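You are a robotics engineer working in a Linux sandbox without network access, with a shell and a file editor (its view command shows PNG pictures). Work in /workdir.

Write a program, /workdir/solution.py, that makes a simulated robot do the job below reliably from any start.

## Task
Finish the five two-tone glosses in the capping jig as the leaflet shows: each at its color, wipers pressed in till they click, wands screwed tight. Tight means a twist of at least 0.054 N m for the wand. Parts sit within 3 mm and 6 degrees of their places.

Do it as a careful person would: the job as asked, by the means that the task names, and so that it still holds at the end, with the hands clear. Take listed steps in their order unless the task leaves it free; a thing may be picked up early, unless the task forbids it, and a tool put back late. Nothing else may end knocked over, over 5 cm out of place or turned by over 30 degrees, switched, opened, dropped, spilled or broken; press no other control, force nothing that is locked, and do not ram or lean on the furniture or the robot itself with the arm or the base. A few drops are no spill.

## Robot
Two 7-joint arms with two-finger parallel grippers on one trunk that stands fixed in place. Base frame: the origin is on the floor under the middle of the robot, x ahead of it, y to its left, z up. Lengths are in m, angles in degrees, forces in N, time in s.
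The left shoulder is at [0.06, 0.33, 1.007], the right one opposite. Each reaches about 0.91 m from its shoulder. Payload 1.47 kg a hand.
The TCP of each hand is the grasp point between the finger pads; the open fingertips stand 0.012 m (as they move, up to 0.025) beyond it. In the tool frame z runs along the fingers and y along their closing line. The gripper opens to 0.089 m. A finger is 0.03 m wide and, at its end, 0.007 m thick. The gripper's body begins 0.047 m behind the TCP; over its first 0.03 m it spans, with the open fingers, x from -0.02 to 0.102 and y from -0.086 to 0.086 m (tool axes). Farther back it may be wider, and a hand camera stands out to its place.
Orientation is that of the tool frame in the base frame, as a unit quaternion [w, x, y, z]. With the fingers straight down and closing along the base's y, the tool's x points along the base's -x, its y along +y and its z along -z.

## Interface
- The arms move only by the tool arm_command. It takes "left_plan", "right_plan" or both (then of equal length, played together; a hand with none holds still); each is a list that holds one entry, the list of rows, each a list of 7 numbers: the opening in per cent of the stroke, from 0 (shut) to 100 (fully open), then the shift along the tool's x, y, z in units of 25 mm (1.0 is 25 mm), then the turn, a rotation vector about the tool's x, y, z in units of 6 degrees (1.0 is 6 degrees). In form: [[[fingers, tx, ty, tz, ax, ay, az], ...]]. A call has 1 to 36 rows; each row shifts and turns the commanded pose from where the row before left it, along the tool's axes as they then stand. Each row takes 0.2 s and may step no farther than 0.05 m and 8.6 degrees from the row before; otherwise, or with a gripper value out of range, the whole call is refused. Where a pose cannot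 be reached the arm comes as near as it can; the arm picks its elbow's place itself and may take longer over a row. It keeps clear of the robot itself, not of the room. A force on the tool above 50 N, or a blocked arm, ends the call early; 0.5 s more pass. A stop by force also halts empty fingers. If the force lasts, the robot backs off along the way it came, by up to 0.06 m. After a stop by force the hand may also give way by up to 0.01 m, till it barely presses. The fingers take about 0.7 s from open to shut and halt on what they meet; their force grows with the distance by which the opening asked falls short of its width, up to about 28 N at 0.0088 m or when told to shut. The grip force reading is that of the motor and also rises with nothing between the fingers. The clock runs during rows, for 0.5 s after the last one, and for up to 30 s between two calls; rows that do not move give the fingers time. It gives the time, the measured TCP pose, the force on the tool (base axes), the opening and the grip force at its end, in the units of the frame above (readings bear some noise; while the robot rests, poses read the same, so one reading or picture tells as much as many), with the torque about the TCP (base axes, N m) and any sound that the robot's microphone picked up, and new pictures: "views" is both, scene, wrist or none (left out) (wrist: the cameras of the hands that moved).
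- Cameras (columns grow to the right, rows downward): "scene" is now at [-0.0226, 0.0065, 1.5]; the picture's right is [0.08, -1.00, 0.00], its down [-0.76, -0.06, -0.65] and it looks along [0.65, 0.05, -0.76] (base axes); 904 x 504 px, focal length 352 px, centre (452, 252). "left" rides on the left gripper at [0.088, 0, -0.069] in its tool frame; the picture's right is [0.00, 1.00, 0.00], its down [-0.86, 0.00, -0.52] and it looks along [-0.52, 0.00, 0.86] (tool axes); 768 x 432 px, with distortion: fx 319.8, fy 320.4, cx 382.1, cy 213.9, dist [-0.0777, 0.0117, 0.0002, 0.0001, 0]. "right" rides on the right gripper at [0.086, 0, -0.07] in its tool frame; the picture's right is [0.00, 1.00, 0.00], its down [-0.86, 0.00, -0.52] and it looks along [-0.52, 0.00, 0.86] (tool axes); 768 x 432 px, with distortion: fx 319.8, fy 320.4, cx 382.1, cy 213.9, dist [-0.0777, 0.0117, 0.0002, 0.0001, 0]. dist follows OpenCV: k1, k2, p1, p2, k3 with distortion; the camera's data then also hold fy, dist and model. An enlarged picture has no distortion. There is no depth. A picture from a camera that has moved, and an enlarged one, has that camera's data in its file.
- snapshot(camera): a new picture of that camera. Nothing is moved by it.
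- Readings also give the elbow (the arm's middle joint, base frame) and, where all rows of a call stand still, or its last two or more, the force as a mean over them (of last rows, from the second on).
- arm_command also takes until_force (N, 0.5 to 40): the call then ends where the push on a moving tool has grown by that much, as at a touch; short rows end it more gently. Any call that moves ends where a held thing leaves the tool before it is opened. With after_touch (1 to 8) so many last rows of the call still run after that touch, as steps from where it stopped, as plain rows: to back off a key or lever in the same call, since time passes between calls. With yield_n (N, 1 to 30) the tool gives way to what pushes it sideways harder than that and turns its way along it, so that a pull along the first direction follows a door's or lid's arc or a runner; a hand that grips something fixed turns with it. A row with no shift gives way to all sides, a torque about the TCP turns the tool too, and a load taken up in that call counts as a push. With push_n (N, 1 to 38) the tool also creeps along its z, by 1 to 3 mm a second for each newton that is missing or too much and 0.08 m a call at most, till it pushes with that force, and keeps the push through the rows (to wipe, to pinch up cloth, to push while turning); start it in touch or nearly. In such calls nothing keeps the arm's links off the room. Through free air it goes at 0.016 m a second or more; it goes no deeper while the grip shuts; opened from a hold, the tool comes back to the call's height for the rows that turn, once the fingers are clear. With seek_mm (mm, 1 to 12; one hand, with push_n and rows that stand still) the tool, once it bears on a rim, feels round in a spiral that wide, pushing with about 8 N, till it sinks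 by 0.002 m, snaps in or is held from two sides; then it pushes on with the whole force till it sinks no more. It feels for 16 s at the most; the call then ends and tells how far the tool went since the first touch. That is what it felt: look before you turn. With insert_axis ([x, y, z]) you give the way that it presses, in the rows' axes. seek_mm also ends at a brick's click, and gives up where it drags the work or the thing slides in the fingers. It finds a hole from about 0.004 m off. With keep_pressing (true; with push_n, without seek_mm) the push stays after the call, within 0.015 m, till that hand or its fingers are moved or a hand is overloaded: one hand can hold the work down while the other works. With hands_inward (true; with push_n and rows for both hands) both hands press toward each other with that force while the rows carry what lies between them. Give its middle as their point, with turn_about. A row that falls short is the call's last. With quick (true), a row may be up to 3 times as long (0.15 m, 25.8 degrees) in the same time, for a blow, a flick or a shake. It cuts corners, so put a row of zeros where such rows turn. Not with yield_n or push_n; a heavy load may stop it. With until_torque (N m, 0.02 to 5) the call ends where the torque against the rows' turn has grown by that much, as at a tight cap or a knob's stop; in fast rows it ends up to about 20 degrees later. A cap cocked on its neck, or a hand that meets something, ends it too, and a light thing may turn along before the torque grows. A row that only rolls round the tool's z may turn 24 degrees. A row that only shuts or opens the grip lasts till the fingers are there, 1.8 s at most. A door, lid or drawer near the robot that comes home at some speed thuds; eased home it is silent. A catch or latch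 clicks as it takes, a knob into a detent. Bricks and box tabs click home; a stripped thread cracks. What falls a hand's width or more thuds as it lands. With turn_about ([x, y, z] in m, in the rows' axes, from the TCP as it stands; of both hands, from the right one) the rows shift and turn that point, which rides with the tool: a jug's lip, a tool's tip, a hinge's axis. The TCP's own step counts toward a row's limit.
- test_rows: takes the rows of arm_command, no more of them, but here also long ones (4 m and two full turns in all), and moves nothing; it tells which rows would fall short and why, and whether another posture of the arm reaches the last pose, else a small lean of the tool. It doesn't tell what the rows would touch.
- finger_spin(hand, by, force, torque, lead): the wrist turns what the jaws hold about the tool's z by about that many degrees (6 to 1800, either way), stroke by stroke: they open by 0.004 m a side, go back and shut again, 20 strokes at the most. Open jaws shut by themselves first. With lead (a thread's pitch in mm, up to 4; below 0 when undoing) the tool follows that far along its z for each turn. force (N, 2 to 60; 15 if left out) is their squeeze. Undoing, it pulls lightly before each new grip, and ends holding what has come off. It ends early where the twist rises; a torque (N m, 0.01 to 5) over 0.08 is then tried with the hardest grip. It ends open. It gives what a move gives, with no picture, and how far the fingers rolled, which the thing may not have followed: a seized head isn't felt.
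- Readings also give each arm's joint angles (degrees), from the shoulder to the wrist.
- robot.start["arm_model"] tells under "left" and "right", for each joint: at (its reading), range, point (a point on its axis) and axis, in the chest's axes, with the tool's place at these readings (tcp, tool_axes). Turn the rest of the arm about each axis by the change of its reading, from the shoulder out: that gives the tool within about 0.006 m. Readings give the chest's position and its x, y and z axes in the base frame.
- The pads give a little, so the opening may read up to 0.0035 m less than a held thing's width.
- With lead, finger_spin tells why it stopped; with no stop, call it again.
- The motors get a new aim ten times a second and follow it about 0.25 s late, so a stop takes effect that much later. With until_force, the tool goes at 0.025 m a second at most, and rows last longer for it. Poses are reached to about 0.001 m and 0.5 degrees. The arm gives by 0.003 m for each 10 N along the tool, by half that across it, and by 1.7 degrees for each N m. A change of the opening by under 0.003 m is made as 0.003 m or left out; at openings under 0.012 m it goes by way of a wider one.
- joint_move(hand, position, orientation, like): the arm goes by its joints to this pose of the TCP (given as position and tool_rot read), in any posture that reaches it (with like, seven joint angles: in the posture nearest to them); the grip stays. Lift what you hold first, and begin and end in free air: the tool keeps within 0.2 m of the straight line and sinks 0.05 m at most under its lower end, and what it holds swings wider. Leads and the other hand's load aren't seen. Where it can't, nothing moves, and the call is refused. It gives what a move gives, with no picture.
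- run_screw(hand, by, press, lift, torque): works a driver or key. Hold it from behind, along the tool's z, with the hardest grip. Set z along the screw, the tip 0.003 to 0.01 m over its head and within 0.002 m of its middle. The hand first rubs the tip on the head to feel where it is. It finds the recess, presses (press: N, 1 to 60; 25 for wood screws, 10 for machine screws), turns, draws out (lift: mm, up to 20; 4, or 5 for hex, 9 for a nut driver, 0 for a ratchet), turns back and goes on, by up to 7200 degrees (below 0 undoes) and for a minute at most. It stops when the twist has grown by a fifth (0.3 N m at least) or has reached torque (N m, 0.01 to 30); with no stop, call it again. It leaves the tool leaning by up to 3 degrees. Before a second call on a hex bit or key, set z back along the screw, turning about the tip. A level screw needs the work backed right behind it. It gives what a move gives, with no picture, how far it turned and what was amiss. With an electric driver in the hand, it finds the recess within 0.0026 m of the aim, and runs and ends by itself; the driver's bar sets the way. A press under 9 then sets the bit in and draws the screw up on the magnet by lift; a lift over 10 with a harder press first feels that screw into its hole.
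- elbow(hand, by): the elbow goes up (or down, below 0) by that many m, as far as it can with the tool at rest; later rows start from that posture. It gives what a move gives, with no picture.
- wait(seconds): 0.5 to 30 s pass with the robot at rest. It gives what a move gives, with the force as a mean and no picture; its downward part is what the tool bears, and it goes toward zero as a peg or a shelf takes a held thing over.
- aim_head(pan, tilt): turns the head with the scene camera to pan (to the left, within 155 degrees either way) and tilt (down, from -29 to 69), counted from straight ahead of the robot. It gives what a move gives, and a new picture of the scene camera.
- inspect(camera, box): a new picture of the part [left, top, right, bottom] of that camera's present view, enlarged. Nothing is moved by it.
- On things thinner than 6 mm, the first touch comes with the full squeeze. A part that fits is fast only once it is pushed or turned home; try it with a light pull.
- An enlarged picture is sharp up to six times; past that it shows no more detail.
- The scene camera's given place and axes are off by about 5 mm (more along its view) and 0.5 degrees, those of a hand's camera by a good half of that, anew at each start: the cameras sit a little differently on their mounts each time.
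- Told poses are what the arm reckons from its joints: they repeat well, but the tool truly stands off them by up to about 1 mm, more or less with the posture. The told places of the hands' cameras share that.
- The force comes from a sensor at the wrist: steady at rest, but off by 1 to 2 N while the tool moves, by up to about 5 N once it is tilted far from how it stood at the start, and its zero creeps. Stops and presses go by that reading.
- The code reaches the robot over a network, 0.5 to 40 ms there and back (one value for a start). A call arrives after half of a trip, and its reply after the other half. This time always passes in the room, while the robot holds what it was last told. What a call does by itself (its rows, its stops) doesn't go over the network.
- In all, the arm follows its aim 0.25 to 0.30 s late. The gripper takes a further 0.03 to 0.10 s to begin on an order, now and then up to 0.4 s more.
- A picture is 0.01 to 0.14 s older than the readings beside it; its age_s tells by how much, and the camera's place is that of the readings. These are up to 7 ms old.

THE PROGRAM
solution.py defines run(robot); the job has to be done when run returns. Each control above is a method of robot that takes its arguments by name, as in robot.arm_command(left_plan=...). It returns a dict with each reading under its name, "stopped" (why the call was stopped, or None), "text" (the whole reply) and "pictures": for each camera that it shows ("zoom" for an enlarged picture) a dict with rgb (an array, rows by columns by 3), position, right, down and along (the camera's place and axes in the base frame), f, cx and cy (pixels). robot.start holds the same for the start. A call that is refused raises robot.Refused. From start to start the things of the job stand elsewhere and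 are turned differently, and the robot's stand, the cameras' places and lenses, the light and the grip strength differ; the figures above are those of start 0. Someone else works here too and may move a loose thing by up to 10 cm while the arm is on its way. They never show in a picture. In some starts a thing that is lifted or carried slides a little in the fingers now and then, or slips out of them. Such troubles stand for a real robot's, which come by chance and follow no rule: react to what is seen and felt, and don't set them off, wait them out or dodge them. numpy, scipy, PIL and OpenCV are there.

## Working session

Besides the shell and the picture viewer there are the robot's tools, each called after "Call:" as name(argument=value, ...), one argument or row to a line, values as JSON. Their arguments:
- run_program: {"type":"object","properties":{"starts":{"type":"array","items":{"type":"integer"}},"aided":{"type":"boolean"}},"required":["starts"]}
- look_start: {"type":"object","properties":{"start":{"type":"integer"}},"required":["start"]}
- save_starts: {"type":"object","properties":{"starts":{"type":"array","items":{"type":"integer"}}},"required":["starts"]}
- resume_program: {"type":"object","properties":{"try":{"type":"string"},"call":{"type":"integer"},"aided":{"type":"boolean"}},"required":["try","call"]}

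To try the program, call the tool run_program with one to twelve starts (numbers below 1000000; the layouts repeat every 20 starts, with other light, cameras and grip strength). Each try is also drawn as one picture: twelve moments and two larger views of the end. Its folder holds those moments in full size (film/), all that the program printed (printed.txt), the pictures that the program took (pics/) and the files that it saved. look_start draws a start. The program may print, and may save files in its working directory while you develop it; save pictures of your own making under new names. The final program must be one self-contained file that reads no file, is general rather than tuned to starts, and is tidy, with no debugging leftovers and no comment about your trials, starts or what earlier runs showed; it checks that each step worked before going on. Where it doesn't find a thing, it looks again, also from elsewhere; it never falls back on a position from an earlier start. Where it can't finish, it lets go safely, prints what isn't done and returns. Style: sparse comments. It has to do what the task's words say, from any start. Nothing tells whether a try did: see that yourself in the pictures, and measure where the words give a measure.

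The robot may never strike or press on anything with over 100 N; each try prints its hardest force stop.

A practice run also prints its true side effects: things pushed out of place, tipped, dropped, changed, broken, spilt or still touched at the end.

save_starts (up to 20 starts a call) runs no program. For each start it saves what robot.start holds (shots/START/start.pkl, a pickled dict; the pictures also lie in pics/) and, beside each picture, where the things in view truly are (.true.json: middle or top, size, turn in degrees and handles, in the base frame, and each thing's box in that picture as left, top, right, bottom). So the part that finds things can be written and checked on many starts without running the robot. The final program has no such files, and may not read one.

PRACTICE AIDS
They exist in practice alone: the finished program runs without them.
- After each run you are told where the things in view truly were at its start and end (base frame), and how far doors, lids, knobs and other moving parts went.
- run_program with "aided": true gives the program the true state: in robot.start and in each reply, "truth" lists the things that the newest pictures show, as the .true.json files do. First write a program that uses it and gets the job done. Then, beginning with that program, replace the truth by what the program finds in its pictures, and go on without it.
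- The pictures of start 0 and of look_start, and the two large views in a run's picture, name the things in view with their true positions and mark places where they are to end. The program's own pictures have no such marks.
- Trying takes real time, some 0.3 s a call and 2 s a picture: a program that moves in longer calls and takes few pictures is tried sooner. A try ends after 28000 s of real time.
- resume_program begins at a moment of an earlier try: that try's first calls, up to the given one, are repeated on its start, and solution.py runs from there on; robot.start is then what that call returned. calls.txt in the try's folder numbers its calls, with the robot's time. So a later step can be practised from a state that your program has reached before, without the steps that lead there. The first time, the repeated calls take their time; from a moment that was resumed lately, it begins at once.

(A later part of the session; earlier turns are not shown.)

View /workdir/v/m0.png

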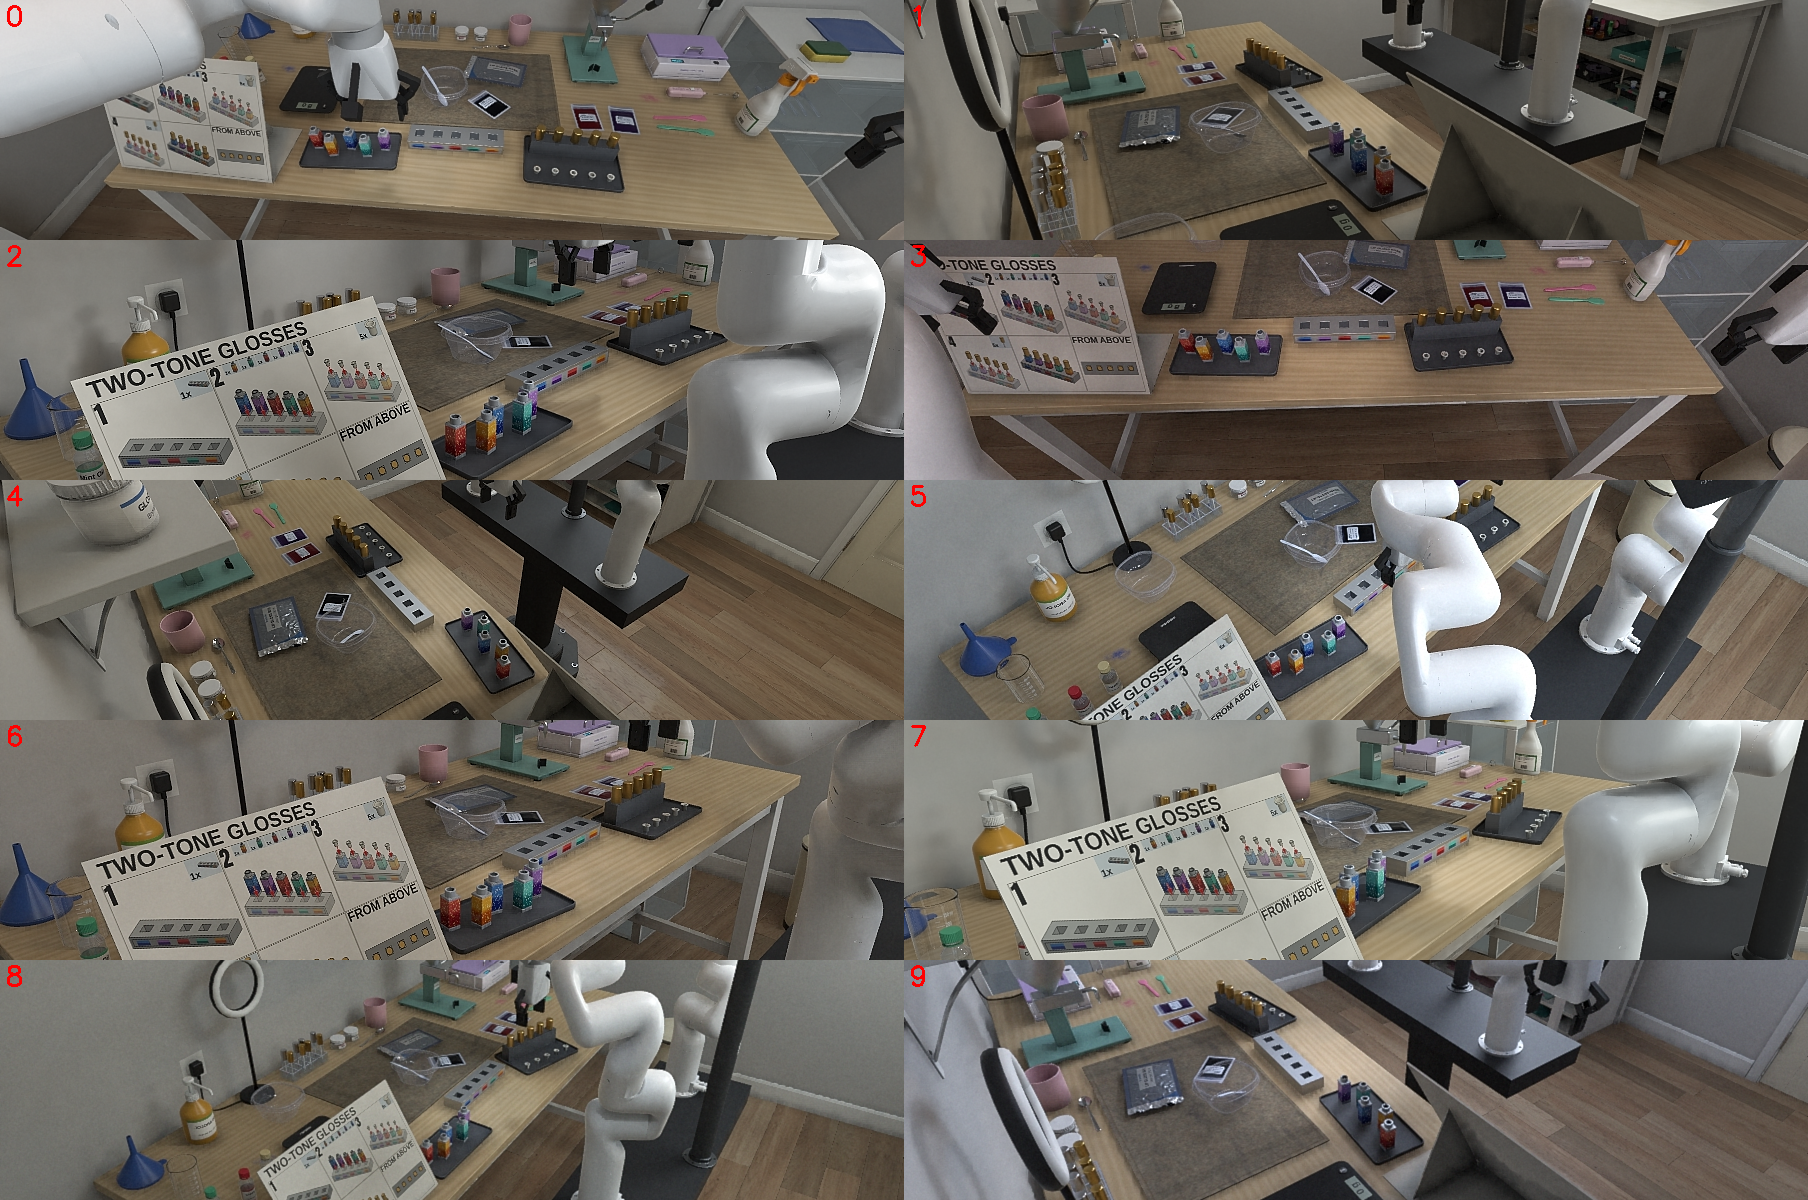

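View /workdir/v/m10.png

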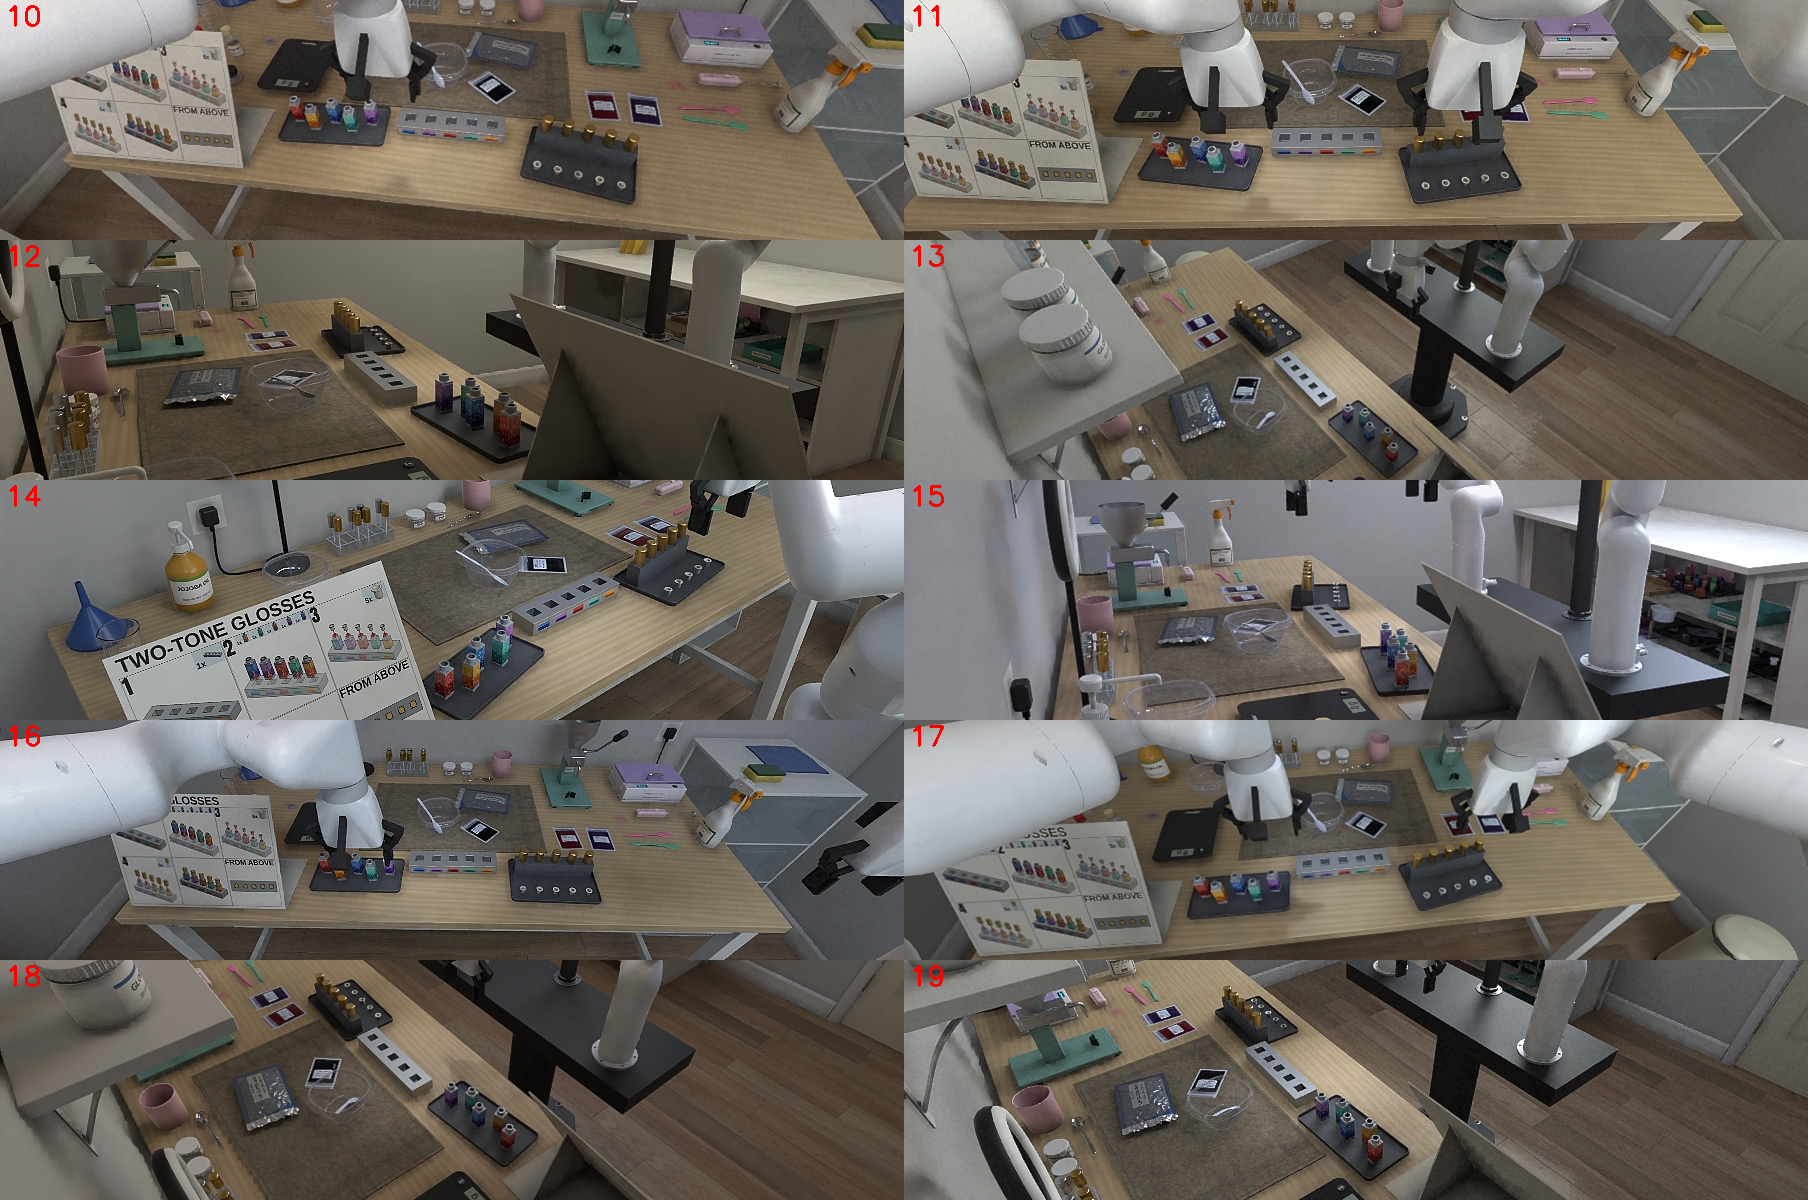

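```bash
cd /workdir; python3 -c "
import cv2, numpy as np, json, pickle
for s in range(20):
    d=pickle.load(open(f'shots/{s}/start.pkl','rb'))
    T={}
    for c in ['scene','left','right']:
        for t in json.load(open(f'shots/{s}/pics/000_{c}.true.json'))['things']:
            T[(t['name'],tuple(t['centre']))]=t
    print(s,d['left_position'],d['left_tool_rot'],d['right_position'],d['right_tool_rot'],d.get('head pan, tilt'),d['chest position'])
    print('   J',d['left_joint angles'],d['right_joint angles'], d['pictures']['scene']['position'],d['pictures']['scene']['f'], d['pictures']['left']['f'],d['pictures']['left']['rgb'].shape,d['pictures']['right']['f'])
    for n in sorted(set(k[0] for k in T)):
        L=[(k[1],T[k]['yaw']) for k in sorted(T,key=lambda k:k[1][1]) if k[0]==n]
        if n in('wand','wiper'): L=[L[0],L[-1]]
        print('   ',n[:12],L, [T[k]['foot_top_z'] for k in T if k[0]==n][0])
"
```

```text
0 [0.4254, 0.1817, 1.0647] [0.0, 0.001, 1.0, 0.0] [0.3484, -0.6088, 1.1022] [-0.001, -0.001, 1.0, 0.0] [4.6, 49.6] [-0.0, 0.0001, 1.0069]
   J [39.0, -17.0, -14.4, 117.7, -4.3, 78.9, -154.1] [-53.5, -14.8, 8.1, 110.0, 2.0, 84.7, 134.0] [-0.0226  0.0065  1.5   ] 351.7 319.8 (432, 768, 3) 319.8
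    filled tube  [((0.574, 0.332, 0.766), -87.0)] [0.76, 0.772]
    glitter glos [((0.59, 0.241, 0.799), -91.0), ((0.564, 0.286, 0.799), -83.0), ((0.586, 0.333, 0.799), -95.0), ((0.56, 0.377, 0.799), -79.0), ((0.582, 0.424, 0.799), -87.0)] [0.764, 0.835]
    wand [((0.608, -0.354, 0.809), -93.0), ((0.618, -0.171, 0.809), -93.0)] [0.767, 0.85]
    wiper [((0.528, -0.35, 0.772), -93.0), ((0.538, -0.166, 0.772), -93.0)] [0.764, 0.78]
1 [0.4613, 0.2875, 1.0376] [0.0, 0.0, 1.0, 0.0] [0.4428, -0.1351, 1.0483] [0.0, 0.001, 1.0, 0.0] None [-0.0003, 0.0, 1.0071]
   J [53.5, -20.1, -40.8, 120.1, -13.3, 75.8, -162.2] [59.4, -11.2, -29.4, 113.9, -5.6, 76.0, -148.1] [1.0504 1.2511 1.3257] 564.4 319.8 (432, 768, 3) 319.8
    glitter glos [((0.622, 0.305, 0.799), -91.0), ((0.595, 0.35, 0.799), -83.0), ((0.616, 0.397, 0.799), -95.0), ((0.59, 0.442, 0.799), -79.0), ((0.611, 0.489, 0.799), -87.0)] [0.764, 0.835]
    wand [((0.61, -0.304, 0.809), -82.0), ((0.583, -0.121, 0.809), -82.0)] [0.767, 0.85]
    wand tray [((0.562, -0.218, 0.787), -82.0)] [0.76, 0.814]
    wiper [((0.531, -0.315, 0.772), -82.0), ((0.504, -0.133, 0.772), -82.0)] [0.764, 0.78]
2 [0.4596, 0.0562, 1.0185] [0.0, 0.0, 1.0, 0.0] [0.4645, -0.345, 1.0183] [0.002, 0.0, 1.0, -0.001] None [-0.0, -0.0, 1.0069]
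   J [29.2, 1.3, 5.3, 106.9, -0.1, 71.8, -145.5] [69.2, -31.8, -58.2, 121.9, -27.4, 77.6, -158.4] [-0.1789  0.9935  1.3141] 679.2 319.8 (432, 768, 3) 319.8
    glitter glos [((0.494, 0.149, 0.799), -93.0), ((0.469, 0.194, 0.799), -85.0), ((0.492, 0.241, 0.799), -97.0), ((0.467, 0.286, 0.799), -81.0), ((0.489, 0.332, 0.799), -89.0)] [0.764, 0.835]
    wand [((0.536, -0.469, 0.809), -97.0), ((0.558, -0.287, 0.809), -97.0)] [0.767, 0.85]
    wand tray [((0.513, -0.374, 0.787), -97.0)] [0.76, 0.814]
    wiper [((0.457, -0.46, 0.772), -97.0), ((0.479, -0.277, 0.772), -97.0)] [0.764, 0.78]
3 [0.4621, 0.6536, 1.0274] [0.0, 0.0, 1.0, 0.0] [0.3324, -0.6236, 1.0548] [0.0, 0.0, 1.0, 0.001] [-2.0, 54.9] [-0.0001, -0.0001, 1.0071]
   J [0.8, 9.7, -43.2, 98.1, 6.9, 74.9, 136.2] [-30.3, -15.8, -14.6, 118.3, -4.0, 77.1, 136.5] [-0.0278 -0.0026  1.4928] 382.1 319.8 (432, 768, 3) 319.8
    capping leaf [((0.599, 0.659, 0.893), -92.0)] [0.76, 1.025]
    glitter glos [((0.616, 0.199, 0.799), -97.0), ((0.595, 0.246, 0.799), -89.0), ((0.621, 0.291, 0.799), -101.0), ((0.6, 0.338, 0.799), -85.0), ((0.626, 0.383, 0.799), -93.0)] [0.764, 0.835]
    wand [((0.67, -0.376, 0.809), -86.0), ((0.656, -0.193, 0.809), -86.0)] [0.767, 0.85]
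    wiper [((0.59, -0.382, 0.772), -86.0), ((0.576, -0.199, 0.772), -86.0)] [0.764, 0.78]
4 [0.4308, 0.1685, 1.0459] [-0.001, 0.0, 1.0, 0.0] [0.4448, -0.2295, 1.0869] [-0.001, 0.001, 1.0, 0.0] None [0.0001, 0.0001, 1.007]
   J [39.7, -15.0, -14.2, 119.0, -3.8, 75.6, -153.2] [96.3, -40.2, -56.8, 111.0, -32.7, 93.4, -135.1] [1.1272 0.9212 1.6573] 455.8 319.8 (432, 768, 3) 319.8
    filled tube  [((0.587, 0.343, 0.766), -99.0)] [0.76, 0.772]
    glitter glos [((0.584, 0.251, 0.799), -103.0), ((0.568, 0.3, 0.799), -95.0), ((0.599, 0.341, 0.799), -107.0), ((0.583, 0.391, 0.799), -91.0), ((0.614, 0.432, 0.799), -99.0)] [0.764, 0.835]
    wand [((0.671, -0.325, 0.809), -91.0), ((0.675, -0.141, 0.809), -91.0)] [0.767, 0.85]
    wiper [((0.591, -0.323, 0.772), -91.0), ((0.595, -0.139, 0.772), -91.0)] [0.764, 0.78]
5 [0.3798, 0.0961, 1.077] [-0.001, 0.0, 1.0, -0.001] [0.3825, -0.2604, 1.1183] [0.001, 0.0, 1.0, 0.0] None [-0.0001, -0.0, 1.0068]
   J [38.5, -16.0, -2.1, 115.4, -0.5, 80.7, -143.3] [74.8, -41.6, -39.3, 116.7, -25.2, 97.0, -140.0] [-0.1915  0.8379  2.0626] 667.9 319.8 (432, 768, 3) 319.8
    filled tube  [((0.528, 0.238, 0.766), -100.0)] [0.76, 0.772]
    glitter glos [((0.523, 0.145, 0.799), -104.0), ((0.508, 0.194, 0.799), -96.0), ((0.54, 0.235, 0.799), -108.0), ((0.525, 0.285, 0.799), -92.0), ((0.557, 0.326, 0.799), -100.0)] [0.764, 0.835]
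    wand [((0.54, -0.465, 0.809), -96.0), ((0.56, -0.282, 0.809), -96.0)] [0.767, 0.85]
    wiper [((0.461, -0.456, 0.772), -96.0), ((0.48, -0.273, 0.772), -96.0)] [0.764, 0.78]
6 [0.378, 0.2664, 1.0649] [0.0, 0.001, 1.0, 0.0] [0.3717, -0.1229, 1.1107] [0.0, 0.0, 1.0, 0.0] None [-0.0002, 0.0, 1.0071]
   J [79.8, -50.2, -43.8, 126.4, -32.2, 93.8, -134.2] [58.7, -21.1, -19.8, 112.9, -7.0, 87.0, -139.5] [-0.088   1.2311  1.3221] 675.9 319.8 (432, 768, 3) 319.8
    filled tube  [((0.536, 0.443, 0.766), -100.0)] [0.76, 0.772]
    glitter glos [((0.532, 0.35, 0.799), -104.0), ((0.516, 0.4, 0.799), -96.0), ((0.548, 0.441, 0.799), -108.0), ((0.532, 0.49, 0.799), -92.0), ((0.564, 0.532, 0.799), -100.0)] [0.764, 0.835]
    wand [((0.61, -0.253, 0.809), -90.0), ((0.611, -0.069, 0.809), -90.0)] [0.767, 0.85]
    wiper [((0.53, -0.252, 0.772), -90.0), ((0.531, -0.068, 0.772), -90.0)] [0.764, 0.78]
7 [0.4497, 0.1086, 1.048] [0.001, 0.0, 1.0, 0.0] [0.3703, -0.2776, 1.0921] [0.0, 0.0, 1.0, 0.0] None [-0.0001, 0.0001, 1.0069]
   J [27.4, -6.2, 2.1, 110.4, 0.1, 75.7, -150.6] [72.6, -46.9, -39.0, 123.3, -27.5, 95.6, -139.4] [-0.1287  1.0816  1.2391] 658.6 319.8 (432, 768, 3) 319.8
    filled tube  [((0.49, 0.249, 0.766), -86.0)] [0.76, 0.772]
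    glitter glos [((0.508, 0.158, 0.799), -90.0), ((0.481, 0.202, 0.799), -82.0), ((0.502, 0.25, 0.799), -94.0), ((0.476, 0.294, 0.799), -78.0), ((0.497, 0.341, 0.799), -86.0)] [0.764, 0.835]
    wand [((0.505, -0.447, 0.809), -80.0), ((0.475, -0.265, 0.809), -80.0)] [0.767, 0.85]
    wiper [((0.426, -0.46, 0.772), -80.0), ((0.396, -0.278, 0.772), -80.0)] [0.764, 0.78]
8 [0.3695, 0.1291, 1.1015] [0.0, 0.0, 1.0, 0.0] [0.3636, -0.1437, 1.091] [-0.002, 0.0, 1.0, -0.003] None [0.0001, 0.0, 1.007]
   J [60.8, -22.7, -21.8, 115.4, -8.3, 86.0, -138.8] [58.8, -25.2, -21.0, 119.0, -8.9, 85.2, -139.5] [-0.3274  1.6151  1.9039] 692.4 319.8 (432, 768, 3) 319.8
    glitter glos [((0.494, 0.251, 0.799), -95.0), ((0.471, 0.297, 0.799), -87.0), ((0.495, 0.343, 0.799), -99.0), ((0.472, 0.389, 0.799), -83.0), ((0.496, 0.435, 0.799), -91.0)] [0.764, 0.835]
    wand [((0.52, -0.343, 0.809), -107.0), ((0.574, -0.167, 0.809), -107.0)] [0.767, 0.85]
    wand tray [((0.514, -0.245, 0.787), -107.0)] [0.76, 0.814]
    wiper [((0.444, -0.32, 0.772), -107.0), ((0.497, -0.144, 0.772), -107.0)] [0.764, 0.78]
9 [0.3292, 0.6266, 1.0591] [0.0, 0.0, 1.0, 0.001] [0.4275, -0.1778, 1.0454] [0.0, 0.001, 1.0, -0.001] None [0.0001, 0.0, 1.007]
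   J [-56.2, -15.5, 7.3, 117.7, 2.0, 77.6, 130.4] [83.8, -27.1, -49.9, 119.5, -20.9, 79.5, -138.7] [1.0928 1.0755 1.517 ] 497.6 319.8 (432, 768, 3) 319.8
    glitter glos [((0.585, 0.307, 0.799), -98.0), ((0.564, 0.354, 0.799), -90.0), ((0.591, 0.398, 0.799), -102.0), ((0.57, 0.446, 0.799), -86.0), ((0.598, 0.49, 0.799), -94.0)] [0.764, 0.835]
    wand [((0.63, -0.287, 0.809), -80.0), ((0.598, -0.106, 0.809), -80.0)] [0.767, 0.85]
    wand tray [((0.58, -0.203, 0.787), -80.0)] [0.76, 0.814]
    wiper [((0.551, -0.301, 0.772), -80.0), ((0.52, -0.12, 0.772), -80.0)] [0.764, 0.78]
10 [0.4264, 0.1814, 1.0703] [0.001, -0.001, 1.0, 0.001] [0.4616, -0.6542, 1.0905] [0.0, 0.0, 1.0, 0.0] [7.1, 51.2] [0.0001, 0.0001, 1.0069]
   J [38.9, -16.9, -14.2, 116.7, -4.3, 79.7, -154.0] [-25.7, 8.1, -14.6, 87.2, 2.0, 85.0, 139.6] [-0.0244  0.0096  1.4978] 395.5 319.8 (432, 768, 3) 319.8
    capping jig [((0.625, 0.1, 0.777), -90.0)] [0.76, 0.794]
    glitter glos [((0.624, 0.298, 0.799), -91.0), ((0.598, 0.343, 0.799), -83.0), ((0.619, 0.39, 0.799), -95.0), ((0.593, 0.434, 0.799), -79.0), ((0.615, 0.482, 0.799), -87.0)] [0.764, 0.835]
    wand [((0.574, -0.304, 0.809), -101.0), ((0.609, -0.123, 0.809), -101.0)] [0.767, 0.85]
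    wiper [((0.496, -0.289, 0.772), -101.0), ((0.53, -0.108, 0.772), -101.0)] [0.764, 0.78]
11 [0.4315, 0.1674, 1.0494] [0.0, 0.001, 1.0, 0.001] [0.3621, -0.1488, 1.1059] [0.0, 0.0, 1.0, 0.0] [-0.8, 49.4] [0.0, 0.0002, 1.007]
   J [39.8, -14.8, -14.2, 118.3, -3.8, 76.1, -153.1] [57.1, -25.7, -19.7, 117.1, -8.4, 87.3, -140.4] [-2.2200e-02 -1.1000e-03  1.5002e+00] 398.1 319.8 (432, 768, 3) 319.8
    capping jig [((0.625, 0.05, 0.777), -90.0)] [0.76, 0.794]
    glitter glos [((0.572, 0.247, 0.799), -102.0), ((0.555, 0.296, 0.799), -94.0), ((0.585, 0.338, 0.799), -106.0), ((0.568, 0.387, 0.799), -90.0), ((0.598, 0.429, 0.799), -98.0)] [0.764, 0.835]
    wand [((0.597, -0.34, 0.809), -82.0), ((0.57, -0.158, 0.809), -82.0)] [0.767, 0.85]
    wiper [((0.518, -0.352, 0.772), -82.0), ((0.491, -0.17, 0.772), -82.0)] [0.764, 0.78]
12 [0.3569, 0.1606, 1.105] [0.0, 0.0, 1.0, -0.001] [0.4572, -0.6595, 1.103] [0.0, 0.0, 1.0, 0.0] None [0.0001, -0.0, 1.0069]
   J [61.1, -28.8, -23.0, 118.8, -10.8, 88.1, -138.9] [-26.3, 8.6, -15.0, 84.5, 2.2, 87.3, 138.8] [1.1297 1.282  1.1907] 639.2 319.8 (432, 768, 3) 319.8
    glitter glos [((0.672, 0.303, 0.799), -85.0), ((0.641, 0.344, 0.799), -77.0), ((0.658, 0.394, 0.799), -89.0), ((0.627, 0.435, 0.799), -73.0), ((0.643, 0.484, 0.799), -81.0)] [0.764, 0.835]
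    wand [((0.683, -0.311, 0.809), -95.0), ((0.698, -0.128, 0.809), -95.0)] [0.767, 0.85]
    wiper [((0.604, -0.305, 0.772), -95.0), ((0.619, -0.121, 0.772), -95.0)] [0.764, 0.78]
13 [0.4309, 0.1682, 1.0091] [0.0, 0.0, 1.0, 0.0] [0.3513, -0.6045, 1.0458] [0.0, -0.001, 1.0, 0.0] None [0.0001, 0.0002, 1.0071]
   J [39.2, -14.3, -14.2, 124.4, -3.7, 69.5, -153.3] [-52.7, -15.5, 8.3, 119.9, 2.3, 75.5, 134.6] [1.1922 0.8728 1.7983] 429.2 319.8 (432, 768, 3) 319.8
    capping jig [((0.725, 0.05, 0.777), -90.0)] [0.76, 0.794]
    glitter glos [((0.71, 0.255, 0.799), -91.0), ((0.683, 0.3, 0.799), -83.0), ((0.705, 0.347, 0.799), -95.0), ((0.678, 0.391, 0.799), -79.0), ((0.699, 0.439, 0.799), -87.0)] [0.764, 0.835]
    wand [((0.726, -0.349, 0.809), -87.0), ((0.717, -0.165, 0.809), -87.0)] [0.767, 0.85]
    wiper [((0.646, -0.353, 0.772), -87.0), ((0.638, -0.169, 0.772), -87.0)] [0.764, 0.78]
14 [0.3599, 0.1552, 1.111] [0.0, 0.0, 1.0, 0.001] [0.4628, -0.6534, 1.039] [0.0, -0.001, 1.0, 0.0] None [0.0001, -0.0, 1.007]
   J [62.3, -27.5, -23.6, 116.8, -10.7, 88.9, -138.6] [-25.3, 7.6, -14.5, 96.3, 1.9, 76.5, 139.8] [-0.1066  1.0257  1.5333] 656.6 319.8 (432, 768, 3) 319.8
    glitter glos [((0.652, 0.302, 0.799), -81.0), ((0.618, 0.341, 0.799), -73.0), ((0.631, 0.391, 0.799), -85.0), ((0.597, 0.43, 0.799), -69.0), ((0.61, 0.481, 0.799), -77.0)] [0.764, 0.835]
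    mini spatula [((0.78, -0.557, 0.763), -95.0)] [0.76, 0.766]
    wand [((0.678, -0.286, 0.809), -82.0), ((0.653, -0.104, 0.809), -82.0)] [0.767, 0.85]
    wiper [((0.598, -0.297, 0.772), -82.0), ((0.574, -0.115, 0.772), -82.0)] [0.764, 0.78]
15 [0.3885, 0.0506, 1.0937] [0.0, 0.0, 1.0, 0.0] [0.5785, -0.3222, 1.0218] [0.0, 0.0, 1.0, 0.0] None [0.0, 0.0001, 1.0069]
   J [33.9, -9.0, 5.9, 105.9, 0.9, 83.1, -140.4] [114.2, -43.0, -86.8, 95.5, -43.0, 88.1, -149.7] [1.0378 1.4639 1.2853] 692.4 319.8 (432, 768, 3) 319.8
    glitter glos [((0.511, 0.149, 0.799), -106.0), ((0.497, 0.199, 0.799), -98.0), ((0.53, 0.239, 0.799), -110.0), ((0.516, 0.289, 0.799), -94.0), ((0.548, 0.329, 0.799), -102.0)] [0.764, 0.835]
    wand [((0.518, -0.451, 0.809), -106.0), ((0.57, -0.275, 0.809), -106.0)] [0.767, 0.85]
    wand tray [((0.51, -0.353, 0.787), -106.0)] [0.76, 0.814]
    wiper [((0.441, -0.429, 0.772), -106.0), ((0.493, -0.252, 0.772), -106.0)] [0.764, 0.78]
16 [0.4286, 0.1743, 1.0453] [0.0, 0.0, 1.0, 0.0] [0.3298, -0.6261, 1.0991] [0.0, 0.0, 1.0, 0.0] [0.4, 47.7] [-0.0, 0.0, 1.0069]
   J [73.2, -21.9, -42.4, 119.5, -15.0, 77.5, -143.8] [-40.6, -14.9, -6.0, 110.6, -1.5, 84.2, 133.7] [-2.0600e-02  6.0000e-04  1.5026e+00] 329.9 319.8 (432, 768, 3) 319.8
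    filled tube  [((0.632, 0.279, 0.766), -91.0)] [0.76, 0.772]
    glitter glos [((0.643, 0.187, 0.799), -95.0), ((0.62, 0.233, 0.799), -87.0), ((0.644, 0.279, 0.799), -99.0), ((0.621, 0.325, 0.799), -83.0), ((0.645, 0.371, 0.799), -91.0)] [0.764, 0.835]
    wand [((0.65, -0.384, 0.809), -92.0), ((0.656, -0.2, 0.809), -92.0)] [0.767, 0.85]
    wiper [((0.57, -0.382, 0.772), -92.0), ((0.576, -0.198, 0.772), -92.0)] [0.764, 0.78]
17 [0.4529, 0.0939, 1.0507] [0.0, 0.0, 1.0, -0.001] [0.4401, -0.3373, 1.0268] [0.0, 0.001, 1.0, 0.001] [-7.1, 51.6] [0.0, -0.0001, 1.0071]
   J [28.8, -4.2, 2.1, 107.9, 0.2, 76.3, -149.2] [65.2, -35.4, -52.1, 124.7, -27.6, 80.2, -155.9] [-0.0249 -0.0096  1.4972] 332.2 319.8 (432, 768, 3) 319.8
    glitter glos [((0.523, 0.139, 0.799), -95.0), ((0.5, 0.185, 0.799), -87.0), ((0.525, 0.231, 0.799), -99.0), ((0.502, 0.277, 0.799), -83.0), ((0.527, 0.323, 0.799), -91.0)] [0.764, 0.835]
    wand [((0.553, -0.424, 0.809), -79.0), ((0.519, -0.243, 0.809), -79.0)] [0.767, 0.85]
    wand tray [((0.501, -0.34, 0.787), -79.0)] [0.76, 0.814]
    wiper [((0.474, -0.438, 0.772), -79.0), ((0.44, -0.258, 0.772), -79.0)] [0.764, 0.78]
18 [0.4431, 0.1307, 1.0379] [0.0, 0.001, 1.0, 0.0] [0.5384, -0.3212, 1.0277] [0.0, 0.001, 1.0, 0.0] None [-0.0, 0.0, 1.0071]
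   J [54.2, -10.1, -24.7, 115.1, -4.3, 74.2, -149.0] [101.3, -34.9, -80.5, 104.9, -34.7, 83.1, -152.5] [1.0548 0.8545 1.7021] 501.2 319.8 (432, 768, 3) 319.8
    glitter glos [((0.542, 0.206, 0.799), -88.0), ((0.513, 0.249, 0.799), -80.0), ((0.532, 0.297, 0.799), -92.0), ((0.503, 0.34, 0.799), -76.0), ((0.522, 0.388, 0.799), -84.0)] [0.764, 0.835]
    wand [((0.576, -0.374, 0.809), -92.0), ((0.582, -0.191, 0.809), -92.0)] [0.767, 0.85]
    wand tray [((0.544, -0.281, 0.787), -92.0)] [0.76, 0.814]
    wiper [((0.496, -0.372, 0.772), -92.0), ((0.502, -0.188, 0.772), -92.0)] [0.764, 0.78]
19 [0.4301, 0.1707, 1.0223] [0.0, 0.0, 1.0, 0.0] [0.4059, -0.2209, 1.0638] [0.0, -0.001, 1.0, 0.0] None [0.0, -0.0001, 1.0069]
   J [51.8, -16.2, -25.4, 122.8, -7.2, 72.0, -150.4] [64.8, -29.8, -36.6, 122.6, -17.4, 82.4, -145.7] [1.1803 0.9193 1.5739] 486.5 319.8 (432, 768, 3) 319.8
    glitter glos [((0.723, 0.195, 0.799), -90.0), ((0.696, 0.239, 0.799), -82.0), ((0.717, 0.286, 0.799), -94.0), ((0.69, 0.331, 0.799), -78.0), ((0.711, 0.378, 0.799), -86.0)] [0.764, 0.835]
    wand [((0.678, -0.368, 0.809), -91.0), ((0.681, -0.184, 0.809), -91.0)] [0.767, 0.85]
    wand tray [((0.644, -0.276, 0.787), -91.0)] [0.76, 0.814]
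    wiper [((0.598, -0.367, 0.772), -91.0), ((0.601, -0.183, 0.772), -91.0)] [0.764, 0.78]
```

Call:
look_start(
  start=7,
)

```text
clock: 0.0
left_position: [0.4497, 0.1086, 1.048]
left_tool_rot: [0.001, 0.0, 1.0, 0.0]
left_force: [0.0, 0.0, 0.0]
left_wrist_torque: [0.0, 0.0, 0.0]
left_finger_gap: 0.0888
left_gripper_force: 0.0
left_joint angles: [27.4, -6.2, 2.1, 110.4, 0.1, 75.7, -150.6]
left_elbow: [0.0781, 0.319, 1.304]
right_position: [0.3703, -0.2776, 1.0921]
right_tool_rot: [0.0, 0.0, 1.0, 0.0]
right_force: [0.0, 0.0, 0.0]
right_wrist_torque: [0.0, 0.0, 0.0]
right_finger_gap: 0.0888
right_gripper_force: 0.0
right_joint angles: [72.6, -46.9, -39.0, 123.3, -27.5, 95.6, -139.4]
right_elbow: [0.036, -0.5169, 1.237]
chest position: [-0.0001, 0.0001, 1.0069]
chest axes: [[1.0, -0.0002, 0.0], [0.0002, 1.0, 0.0], [0.0, 0.0, 1.0]]
pictures: runs/002_start7/pics/000_scene.png, runs/002_start7/pics/000_right.png, runs/002_start7/pics/000_left.png
```

```bash
cd /workdir; cat shots/10/pics/000_*.true.json | python3 -c "
import sys,re
s=sys.stdin.read()
for m in re.finditer(r'\{\"name\": \"capping[^}]*\}',s): print(m.group(0))"; cat shots/*/pics/*.true.json | grep -o '"name": "[^"]*"' | sort | uniq -c;  cat shots/*/pics/*.true.json | grep -o '"name": "wand tray[^}]*' | head -3; cat shots/*/pics/*.true.json | grep -o '"name": "capping lea[^}]*' | head -3
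```

```text
{"name": "capping jig", "centre": [0.625, 0.1, 0.777], "size": [0.26, 0.064, 0.034], "yaw": -90.0, "tilt": 0, "foot_top_z": [0.76, 0.794], "box": [227, 227, 418, 276]}
{"name": "capping jig", "centre": [0.625, 0.1, 0.777], "size": [0.26, 0.064, 0.034], "yaw": -90.0, "tilt": 0, "foot_top_z": [0.76, 0.794], "box": [766, 204, 778, 235]}
{"name": "capping jig", "centre": [0.625, 0.1, 0.777], "size": [0.26, 0.064, 0.034], "yaw": -90.0, "tilt": 0, "foot_top_z": [0.76, 0.794], "box": [396, 207, 506, 244]}
      9 "name": "capping jig"
      3 "name": "capping leaflet"
     18 "name": "filled tube tray"
    300 "name": "glitter gloss barrel"
      3 "name": "mini spatula"
     24 "name": "wand tray"
    300 "name": "wand"
    300 "name": "wiper"
"name": "wand tray", "centre": [0.562, -0.218, 0.787], "size": [0.25, 0.16, 0.054], "yaw": -82.0, "tilt": 0, "foot_top_z": [0.76, 0.814], "box": [-13, 126, 112, 253]
"name": "wand tray", "centre": [0.562, -0.218, 0.787], "size": [0.25, 0.16, 0.054], "yaw": -82.0, "tilt": 0, "foot_top_z": [0.76, 0.814], "box": [206, 137, 420, 272]
"name": "wand tray", "centre": [0.562, -0.218, 0.787], "size": [0.25, 0.16, 0.054], "yaw": -82.0, "tilt": 0, "foot_top_z": [0.76, 0.814], "box": [331, 150, 419, 191]
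"name": "capping leaflet", "centre": [0.599, 0.659, 0.893], "size": [0.42, 0.193, 0.265], "yaw": -92.0, "tilt": 0, "foot_top_z": [0.76, 1.025], "box": [107, 153, 650, 440]
"name": "capping leaflet", "centre": [0.599, 0.659, 0.893], "size": [0.42, 0.193, 0.265], "yaw": -92.0, "tilt": 0, "foot_top_z": [0.76, 1.025]
"name": "capping leaflet", "centre": [0.599, 0.659, 0.893], "size": [0.42, 0.193, 0.265], "yaw": -92.0, "tilt": 0, "foot_top_z": [0.76, 1.025], "box": [28, 116, 270, 254]
```

View /workdir/runs/002_start7/pics/000_scene.png

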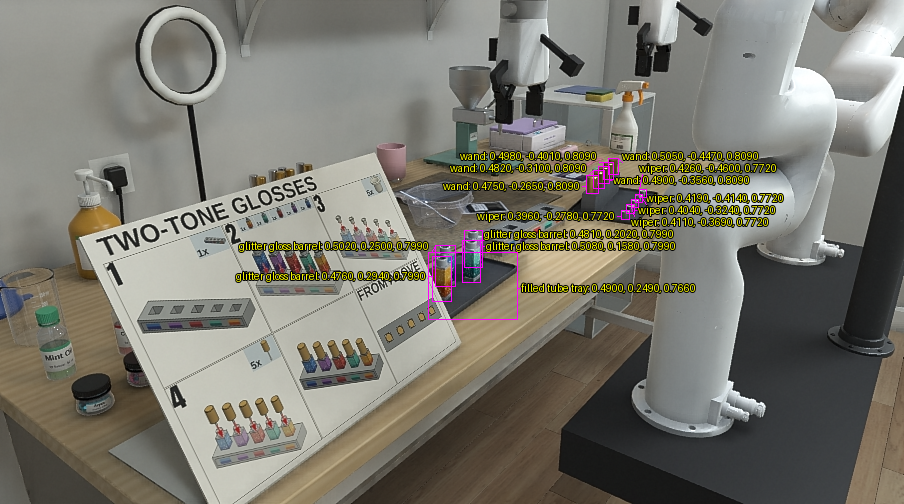

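View /workdir/runs/002_start7/pics/000_left.png

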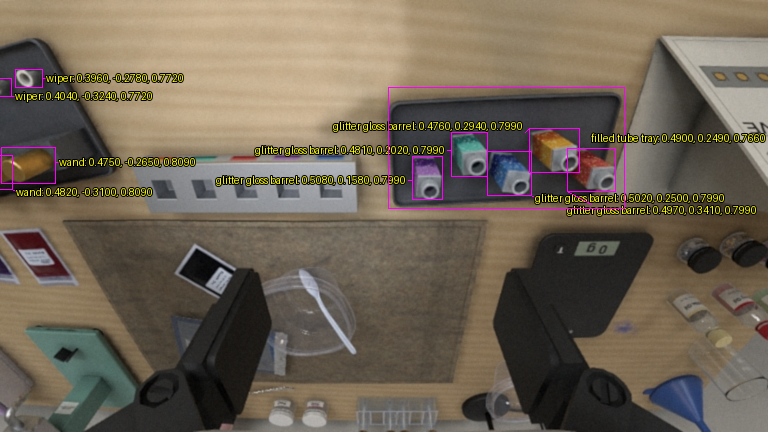

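```bash
cd /workdir; cat > lib0.py <<'EOF'
import math, numpy as np, cv2
from scipy.spatial.transform import Rotation as Rot

def down(yaw=0.0, pitch=0.0):
    base = np.diag([-1.0, 1.0, -1.0])
    return Rot.from_euler('z', yaw, degrees=True).as_matrix() @ Rot.from_euler('y', pitch, degrees=True).as_matrix() @ base

class Arm:
    def __init__(s, robot, name):
        s.r, s.n = robot, name
        s.grip = 100.0
        s.take(robot.start)
    def take(s, rep):
        s.rep = rep
        s.p = np.array(rep[s.n + '_position'], float)
        w, x, y, z = rep[s.n + '_tool_rot']
        s.R = Rot.from_quat([x, y, z, w]).as_matrix()
        s.gap = rep[s.n + '_finger_gap']
        s.F = np.array(rep[s.n + '_force'])
        return rep
    def rows(s, p, R, step=0.04, turn=8.0, p0=None, R0=None):
        p0 = s.p if p0 is None else p0
        R0 = s.R if R0 is None else R0
        rv = Rot.from_matrix(R0.T @ R).as_rotvec()
        n = max(1, math.ceil(np.linalg.norm(p - p0) / step), math.ceil(np.degrees(np.linalg.norm(rv)) / turn))
        out = []
        for i in range(n):
            Ri = R0 @ Rot.from_rotvec(rv * i / n).as_matrix()
            out.append([s.grip, *(Ri.T @ (p - p0) / n / 0.025), *(np.degrees(rv) / n / 6)])
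        return [[float(v) for v in r] for r in out]
    def send(s, rows, **kw):
        while rows:
            rep = s.take(s.r.arm_command(**{s.n + '_plan': [rows[:36]]}, **kw))
            rows = rows[36:]
            if rep['stopped']: break
        return rep
    def go(s, p, R=None, step=0.04, **kw):
        return s.send(s.rows(np.array(p, float), s.R if R is None else R, step), **kw)
    def open(s, gap, n=1):
        s.grip = min(100., gap / 0.089 * 100)
        return s.send([[s.grip, 0, 0, 0, 0, 0, 0]] * n)
EOF
cat lib0.py > solution.py; cat >> solution.py <<'EOF'
def run(robot):
    L, R = Arm(robot, 'left'), Arm(robot, 'right')
    for box in ([70,140,300,330],[220,140,450,300],[140,330,370,504],[260,270,470,420]):
        r = robot.inspect(camera='scene', box=box)
        print({k:(v.shape if k=='rgb' else v) for k,v in r['pictures']['zoom'].items()})
    print(r['text'])
    r = L.go([0.50, 0.25, 0.93], down(), views='wrist'); print(r['text'])
    robot.inspect(camera='left', box=[200,60,570,270])
    r = L.go([0.525, 0.0, 0.90], down(), views='wrist'); print(r['text'])
    robot.inspect(camera='left', box=[200,60,570,270])
    r = R.go([0.46, -0.36, 0.92], down(), views='wrist'); print(r['text'])
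    robot.inspect(camera='right', box=[200,60,570,270])
    r = R.go([0.38, -0.36, 0.86], down(), views='wrist'); print(r['text'])
    robot.inspect(camera='right', box=[284,160,484,270])
EOF
```

```text
(no output)
```

Call:
run_program(
  starts=[7],
  aided=true,
)

```text
start 7: the program ran to its end; ended at 7 s after 12 calls; force stops 0; side effects: none; picture: runs/003_start7/film.png
truly, at the start (base frame, m): glitter gloss barrel middle [0.502, 0.25, 0.799], turned -94.0 degrees; glitter gloss barrel middle [0.508, 0.158, 0.799], turned -90.0 degrees; glitter gloss barrel middle [0.497, 0.341, 0.799], turned -86.0 degrees; glitter gloss barrel middle [0.481, 0.202, 0.799], turned -82.0 degrees; glitter gloss barrel middle [0.476, 0.294, 0.799], turned -78.0 degrees; wiper middle [0.396, -0.278, 0.772], turned -80.0 degrees; wand middle [0.475, -0.265, 0.809], turned -80.0 degrees; wiper middle [0.404, -0.324, 0.772], turned -80.0 degrees; wand middle [0.482, -0.31, 0.809], turned -80.0 degrees; wiper middle [0.411, -0.369, 0.772], turned -80.0 degrees; wand middle [0.49, -0.356, 0.809], turned -80.0 degrees; wiper middle [0.419, -0.414, 0.772], turned -80.0 degrees; wand middle [0.498, -0.401, 0.809], turned -80.0 degrees; wiper middle [0.426, -0.46, 0.772], turned -80.0 degrees; wand middle [0.505, -0.447, 0.809], turned -80.0 degrees; filled tube tray middle [0.49, 0.249, 0.766], turned -86.0 degrees
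truly, at the end (base frame, m): glitter gloss barrel middle [0.502, 0.25, 0.799], turned -94.0 degrees; glitter gloss barrel middle [0.508, 0.158, 0.799], turned -90.0 degrees; glitter gloss barrel middle [0.481, 0.202, 0.799], turned -82.0 degrees; glitter gloss barrel middle [0.476, 0.294, 0.799], turned -78.0 degrees; wiper middle [0.396, -0.278, 0.772], turned -80.0 degrees; wand middle [0.475, -0.265, 0.809], turned -80.0 degrees; wiper middle [0.404, -0.324, 0.772], turned -80.0 degrees; wand middle [0.482, -0.31, 0.809], turned -80.0 degrees; wiper middle [0.411, -0.369, 0.772], turned -80.0 degrees; wand middle [0.49, -0.356, 0.809], turned -80.0 degrees; wiper middle [0.419, -0.414, 0.772], turned -80.0 degrees; wand middle [0.498, -0.401, 0.809], turned -80.0 degrees; wiper middle [0.426, -0.46, 0.772], turned -80.0 degrees; wand middle [0.505, -0.447, 0.809], turned -80.0 degrees; wand tray middle [0.455, -0.362, 0.787], turned -80.0 degrees; capping jig middle [0.525, -0.05, 0.777], turned -90.0 degrees
 about the tool's z of: [0.0, -340.0]
chest position: [-0.0001, 0.0001, 1.0069]
chest axes: [[1.0, 0.0, 0.0], [0.0, 1.0, 0.0], [0.0, 0.0, 1.0]]
clock: 3.7
left_position: [0.5254, -0.0001, 0.8996]
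left_tool_rot: [0.0, 0.0, 1.0, 0.002]
left_force: [0.0, -0.1, -0.1]
left_wrist_torque: [0.03, -0.01, 0.0]
left_finger_gap: 0.0888
left_gripper_force: 0.0
left_joint angles: [31.9, 22.8, 4.1, 98.4, -2.0, 59.0, -143.3]
left_elbow: [0.1951, 0.241, 1.257]
right_position: [0.3703, -0.2775, 1.0921]
right_tool_rot: [0.0, 0.0, 1.0, 0.0]
right_force: [0.0, 0.0, 0.0]
right_wrist_torque: [0.0, 0.01, 0.0]
right_finger_gap: 0.0888
right_gripper_force: 0.1
right_joint angles: [72.6, -46.9, -39.0, 123.3, -27.5, 95.6, -139.4]
right_elbow: [0.036, -0.5169, 1.237]
left joints allow a turn about the tool's z of: [30.0, -350.0]
chest position: [-0.0001, 0.0001, 1.0069]
chest axes: [[1.0, 0.0, 0.0], [0.0, 1.0, -0.0001], [0.0, 0.0001, 1.0]]
clock: 5.5
left_position: [0.5249, 0.0, 0.8998]
left_tool_rot: [0.001, 0.001, 1.0, 0.0]
left_force: [0.0, 0.1, 0.2]
left_wrist_torque: [-0.02, 0.0, 0.01]
left_finger_gap: 0.0888
left_gripper_force: 0.1
left_joint angles: [31.8, 22.6, 4.2, 98.7, -1.9, 58.7, -143.4]
left_elbow: [0.1949, 0.242, 1.2571]
right_position: [0.4593, -0.3596, 0.9206]
right_tool_rot: [-0.002, -0.001, 1.0, 0.0]
right_force: [0.3, 0.2, 0.1]
right_wrist_torque: [-0.04, 0.04, 0.0]
right_finger_gap: 0.0888
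right_gripper_force: 0.1
right_joint angles: [78.6, -42.3, -72.5, 132.5, -43.1, 69.6, -150.2]
right_elbow: [0.0721, -0.5218, 1.2341]
right joints allow a turn about the tool's z of: [350.0, -40.0]
chest position: [-0.0001, 0.0001, 1.0069]
chest axes: [[1.0, 0.0, 0.0], [0.0, 1.0, -0.0001], [0.0, 0.0001, 1.0]]
clock: 6.6
left_position: [0.5249, -0.0002, 0.8998]
left_tool_rot: [0.001, 0.001, 1.0, 0.0]
left_force: [0.1, -0.1, 0.1]
left_wrist_torque: [0.02, 0.02, 0.0]
left_finger_gap: 0.0888
left_gripper_force: 0.0
left_joint angles: [31.8, 22.6, 4.2, 98.6, -1.9, 58.8, -143.4]
left_elbow: [0.1949, 0.242, 1.2571]
right_position: [0.3801, -0.3597, 0.8592]
right_tool_rot: [0.001, 0.0, 1.0, 0.0]
right_force: [-0.2, 0.1, -0.2]
right_wrist_torque: [-0.02, -0.01, -0.01]
right_finger_gap: 0.0888
right_gripper_force: 0.0
right_joint angles: [63.8, -49.1, -68.0, 151.6, -51.4, 63.7, -145.5]
right_elbow: [0.0119, -0.5392, 1.214]
right joints allow a turn about the tool's z of: [360.0, -40.0]
chest position: [-0.0001, 0.0001, 1.0069]
chest axes: [[1.0, 0.0, 0.0], [0.0, 1.0, 0.0], [0.0, 0.0, 1.0]]
```

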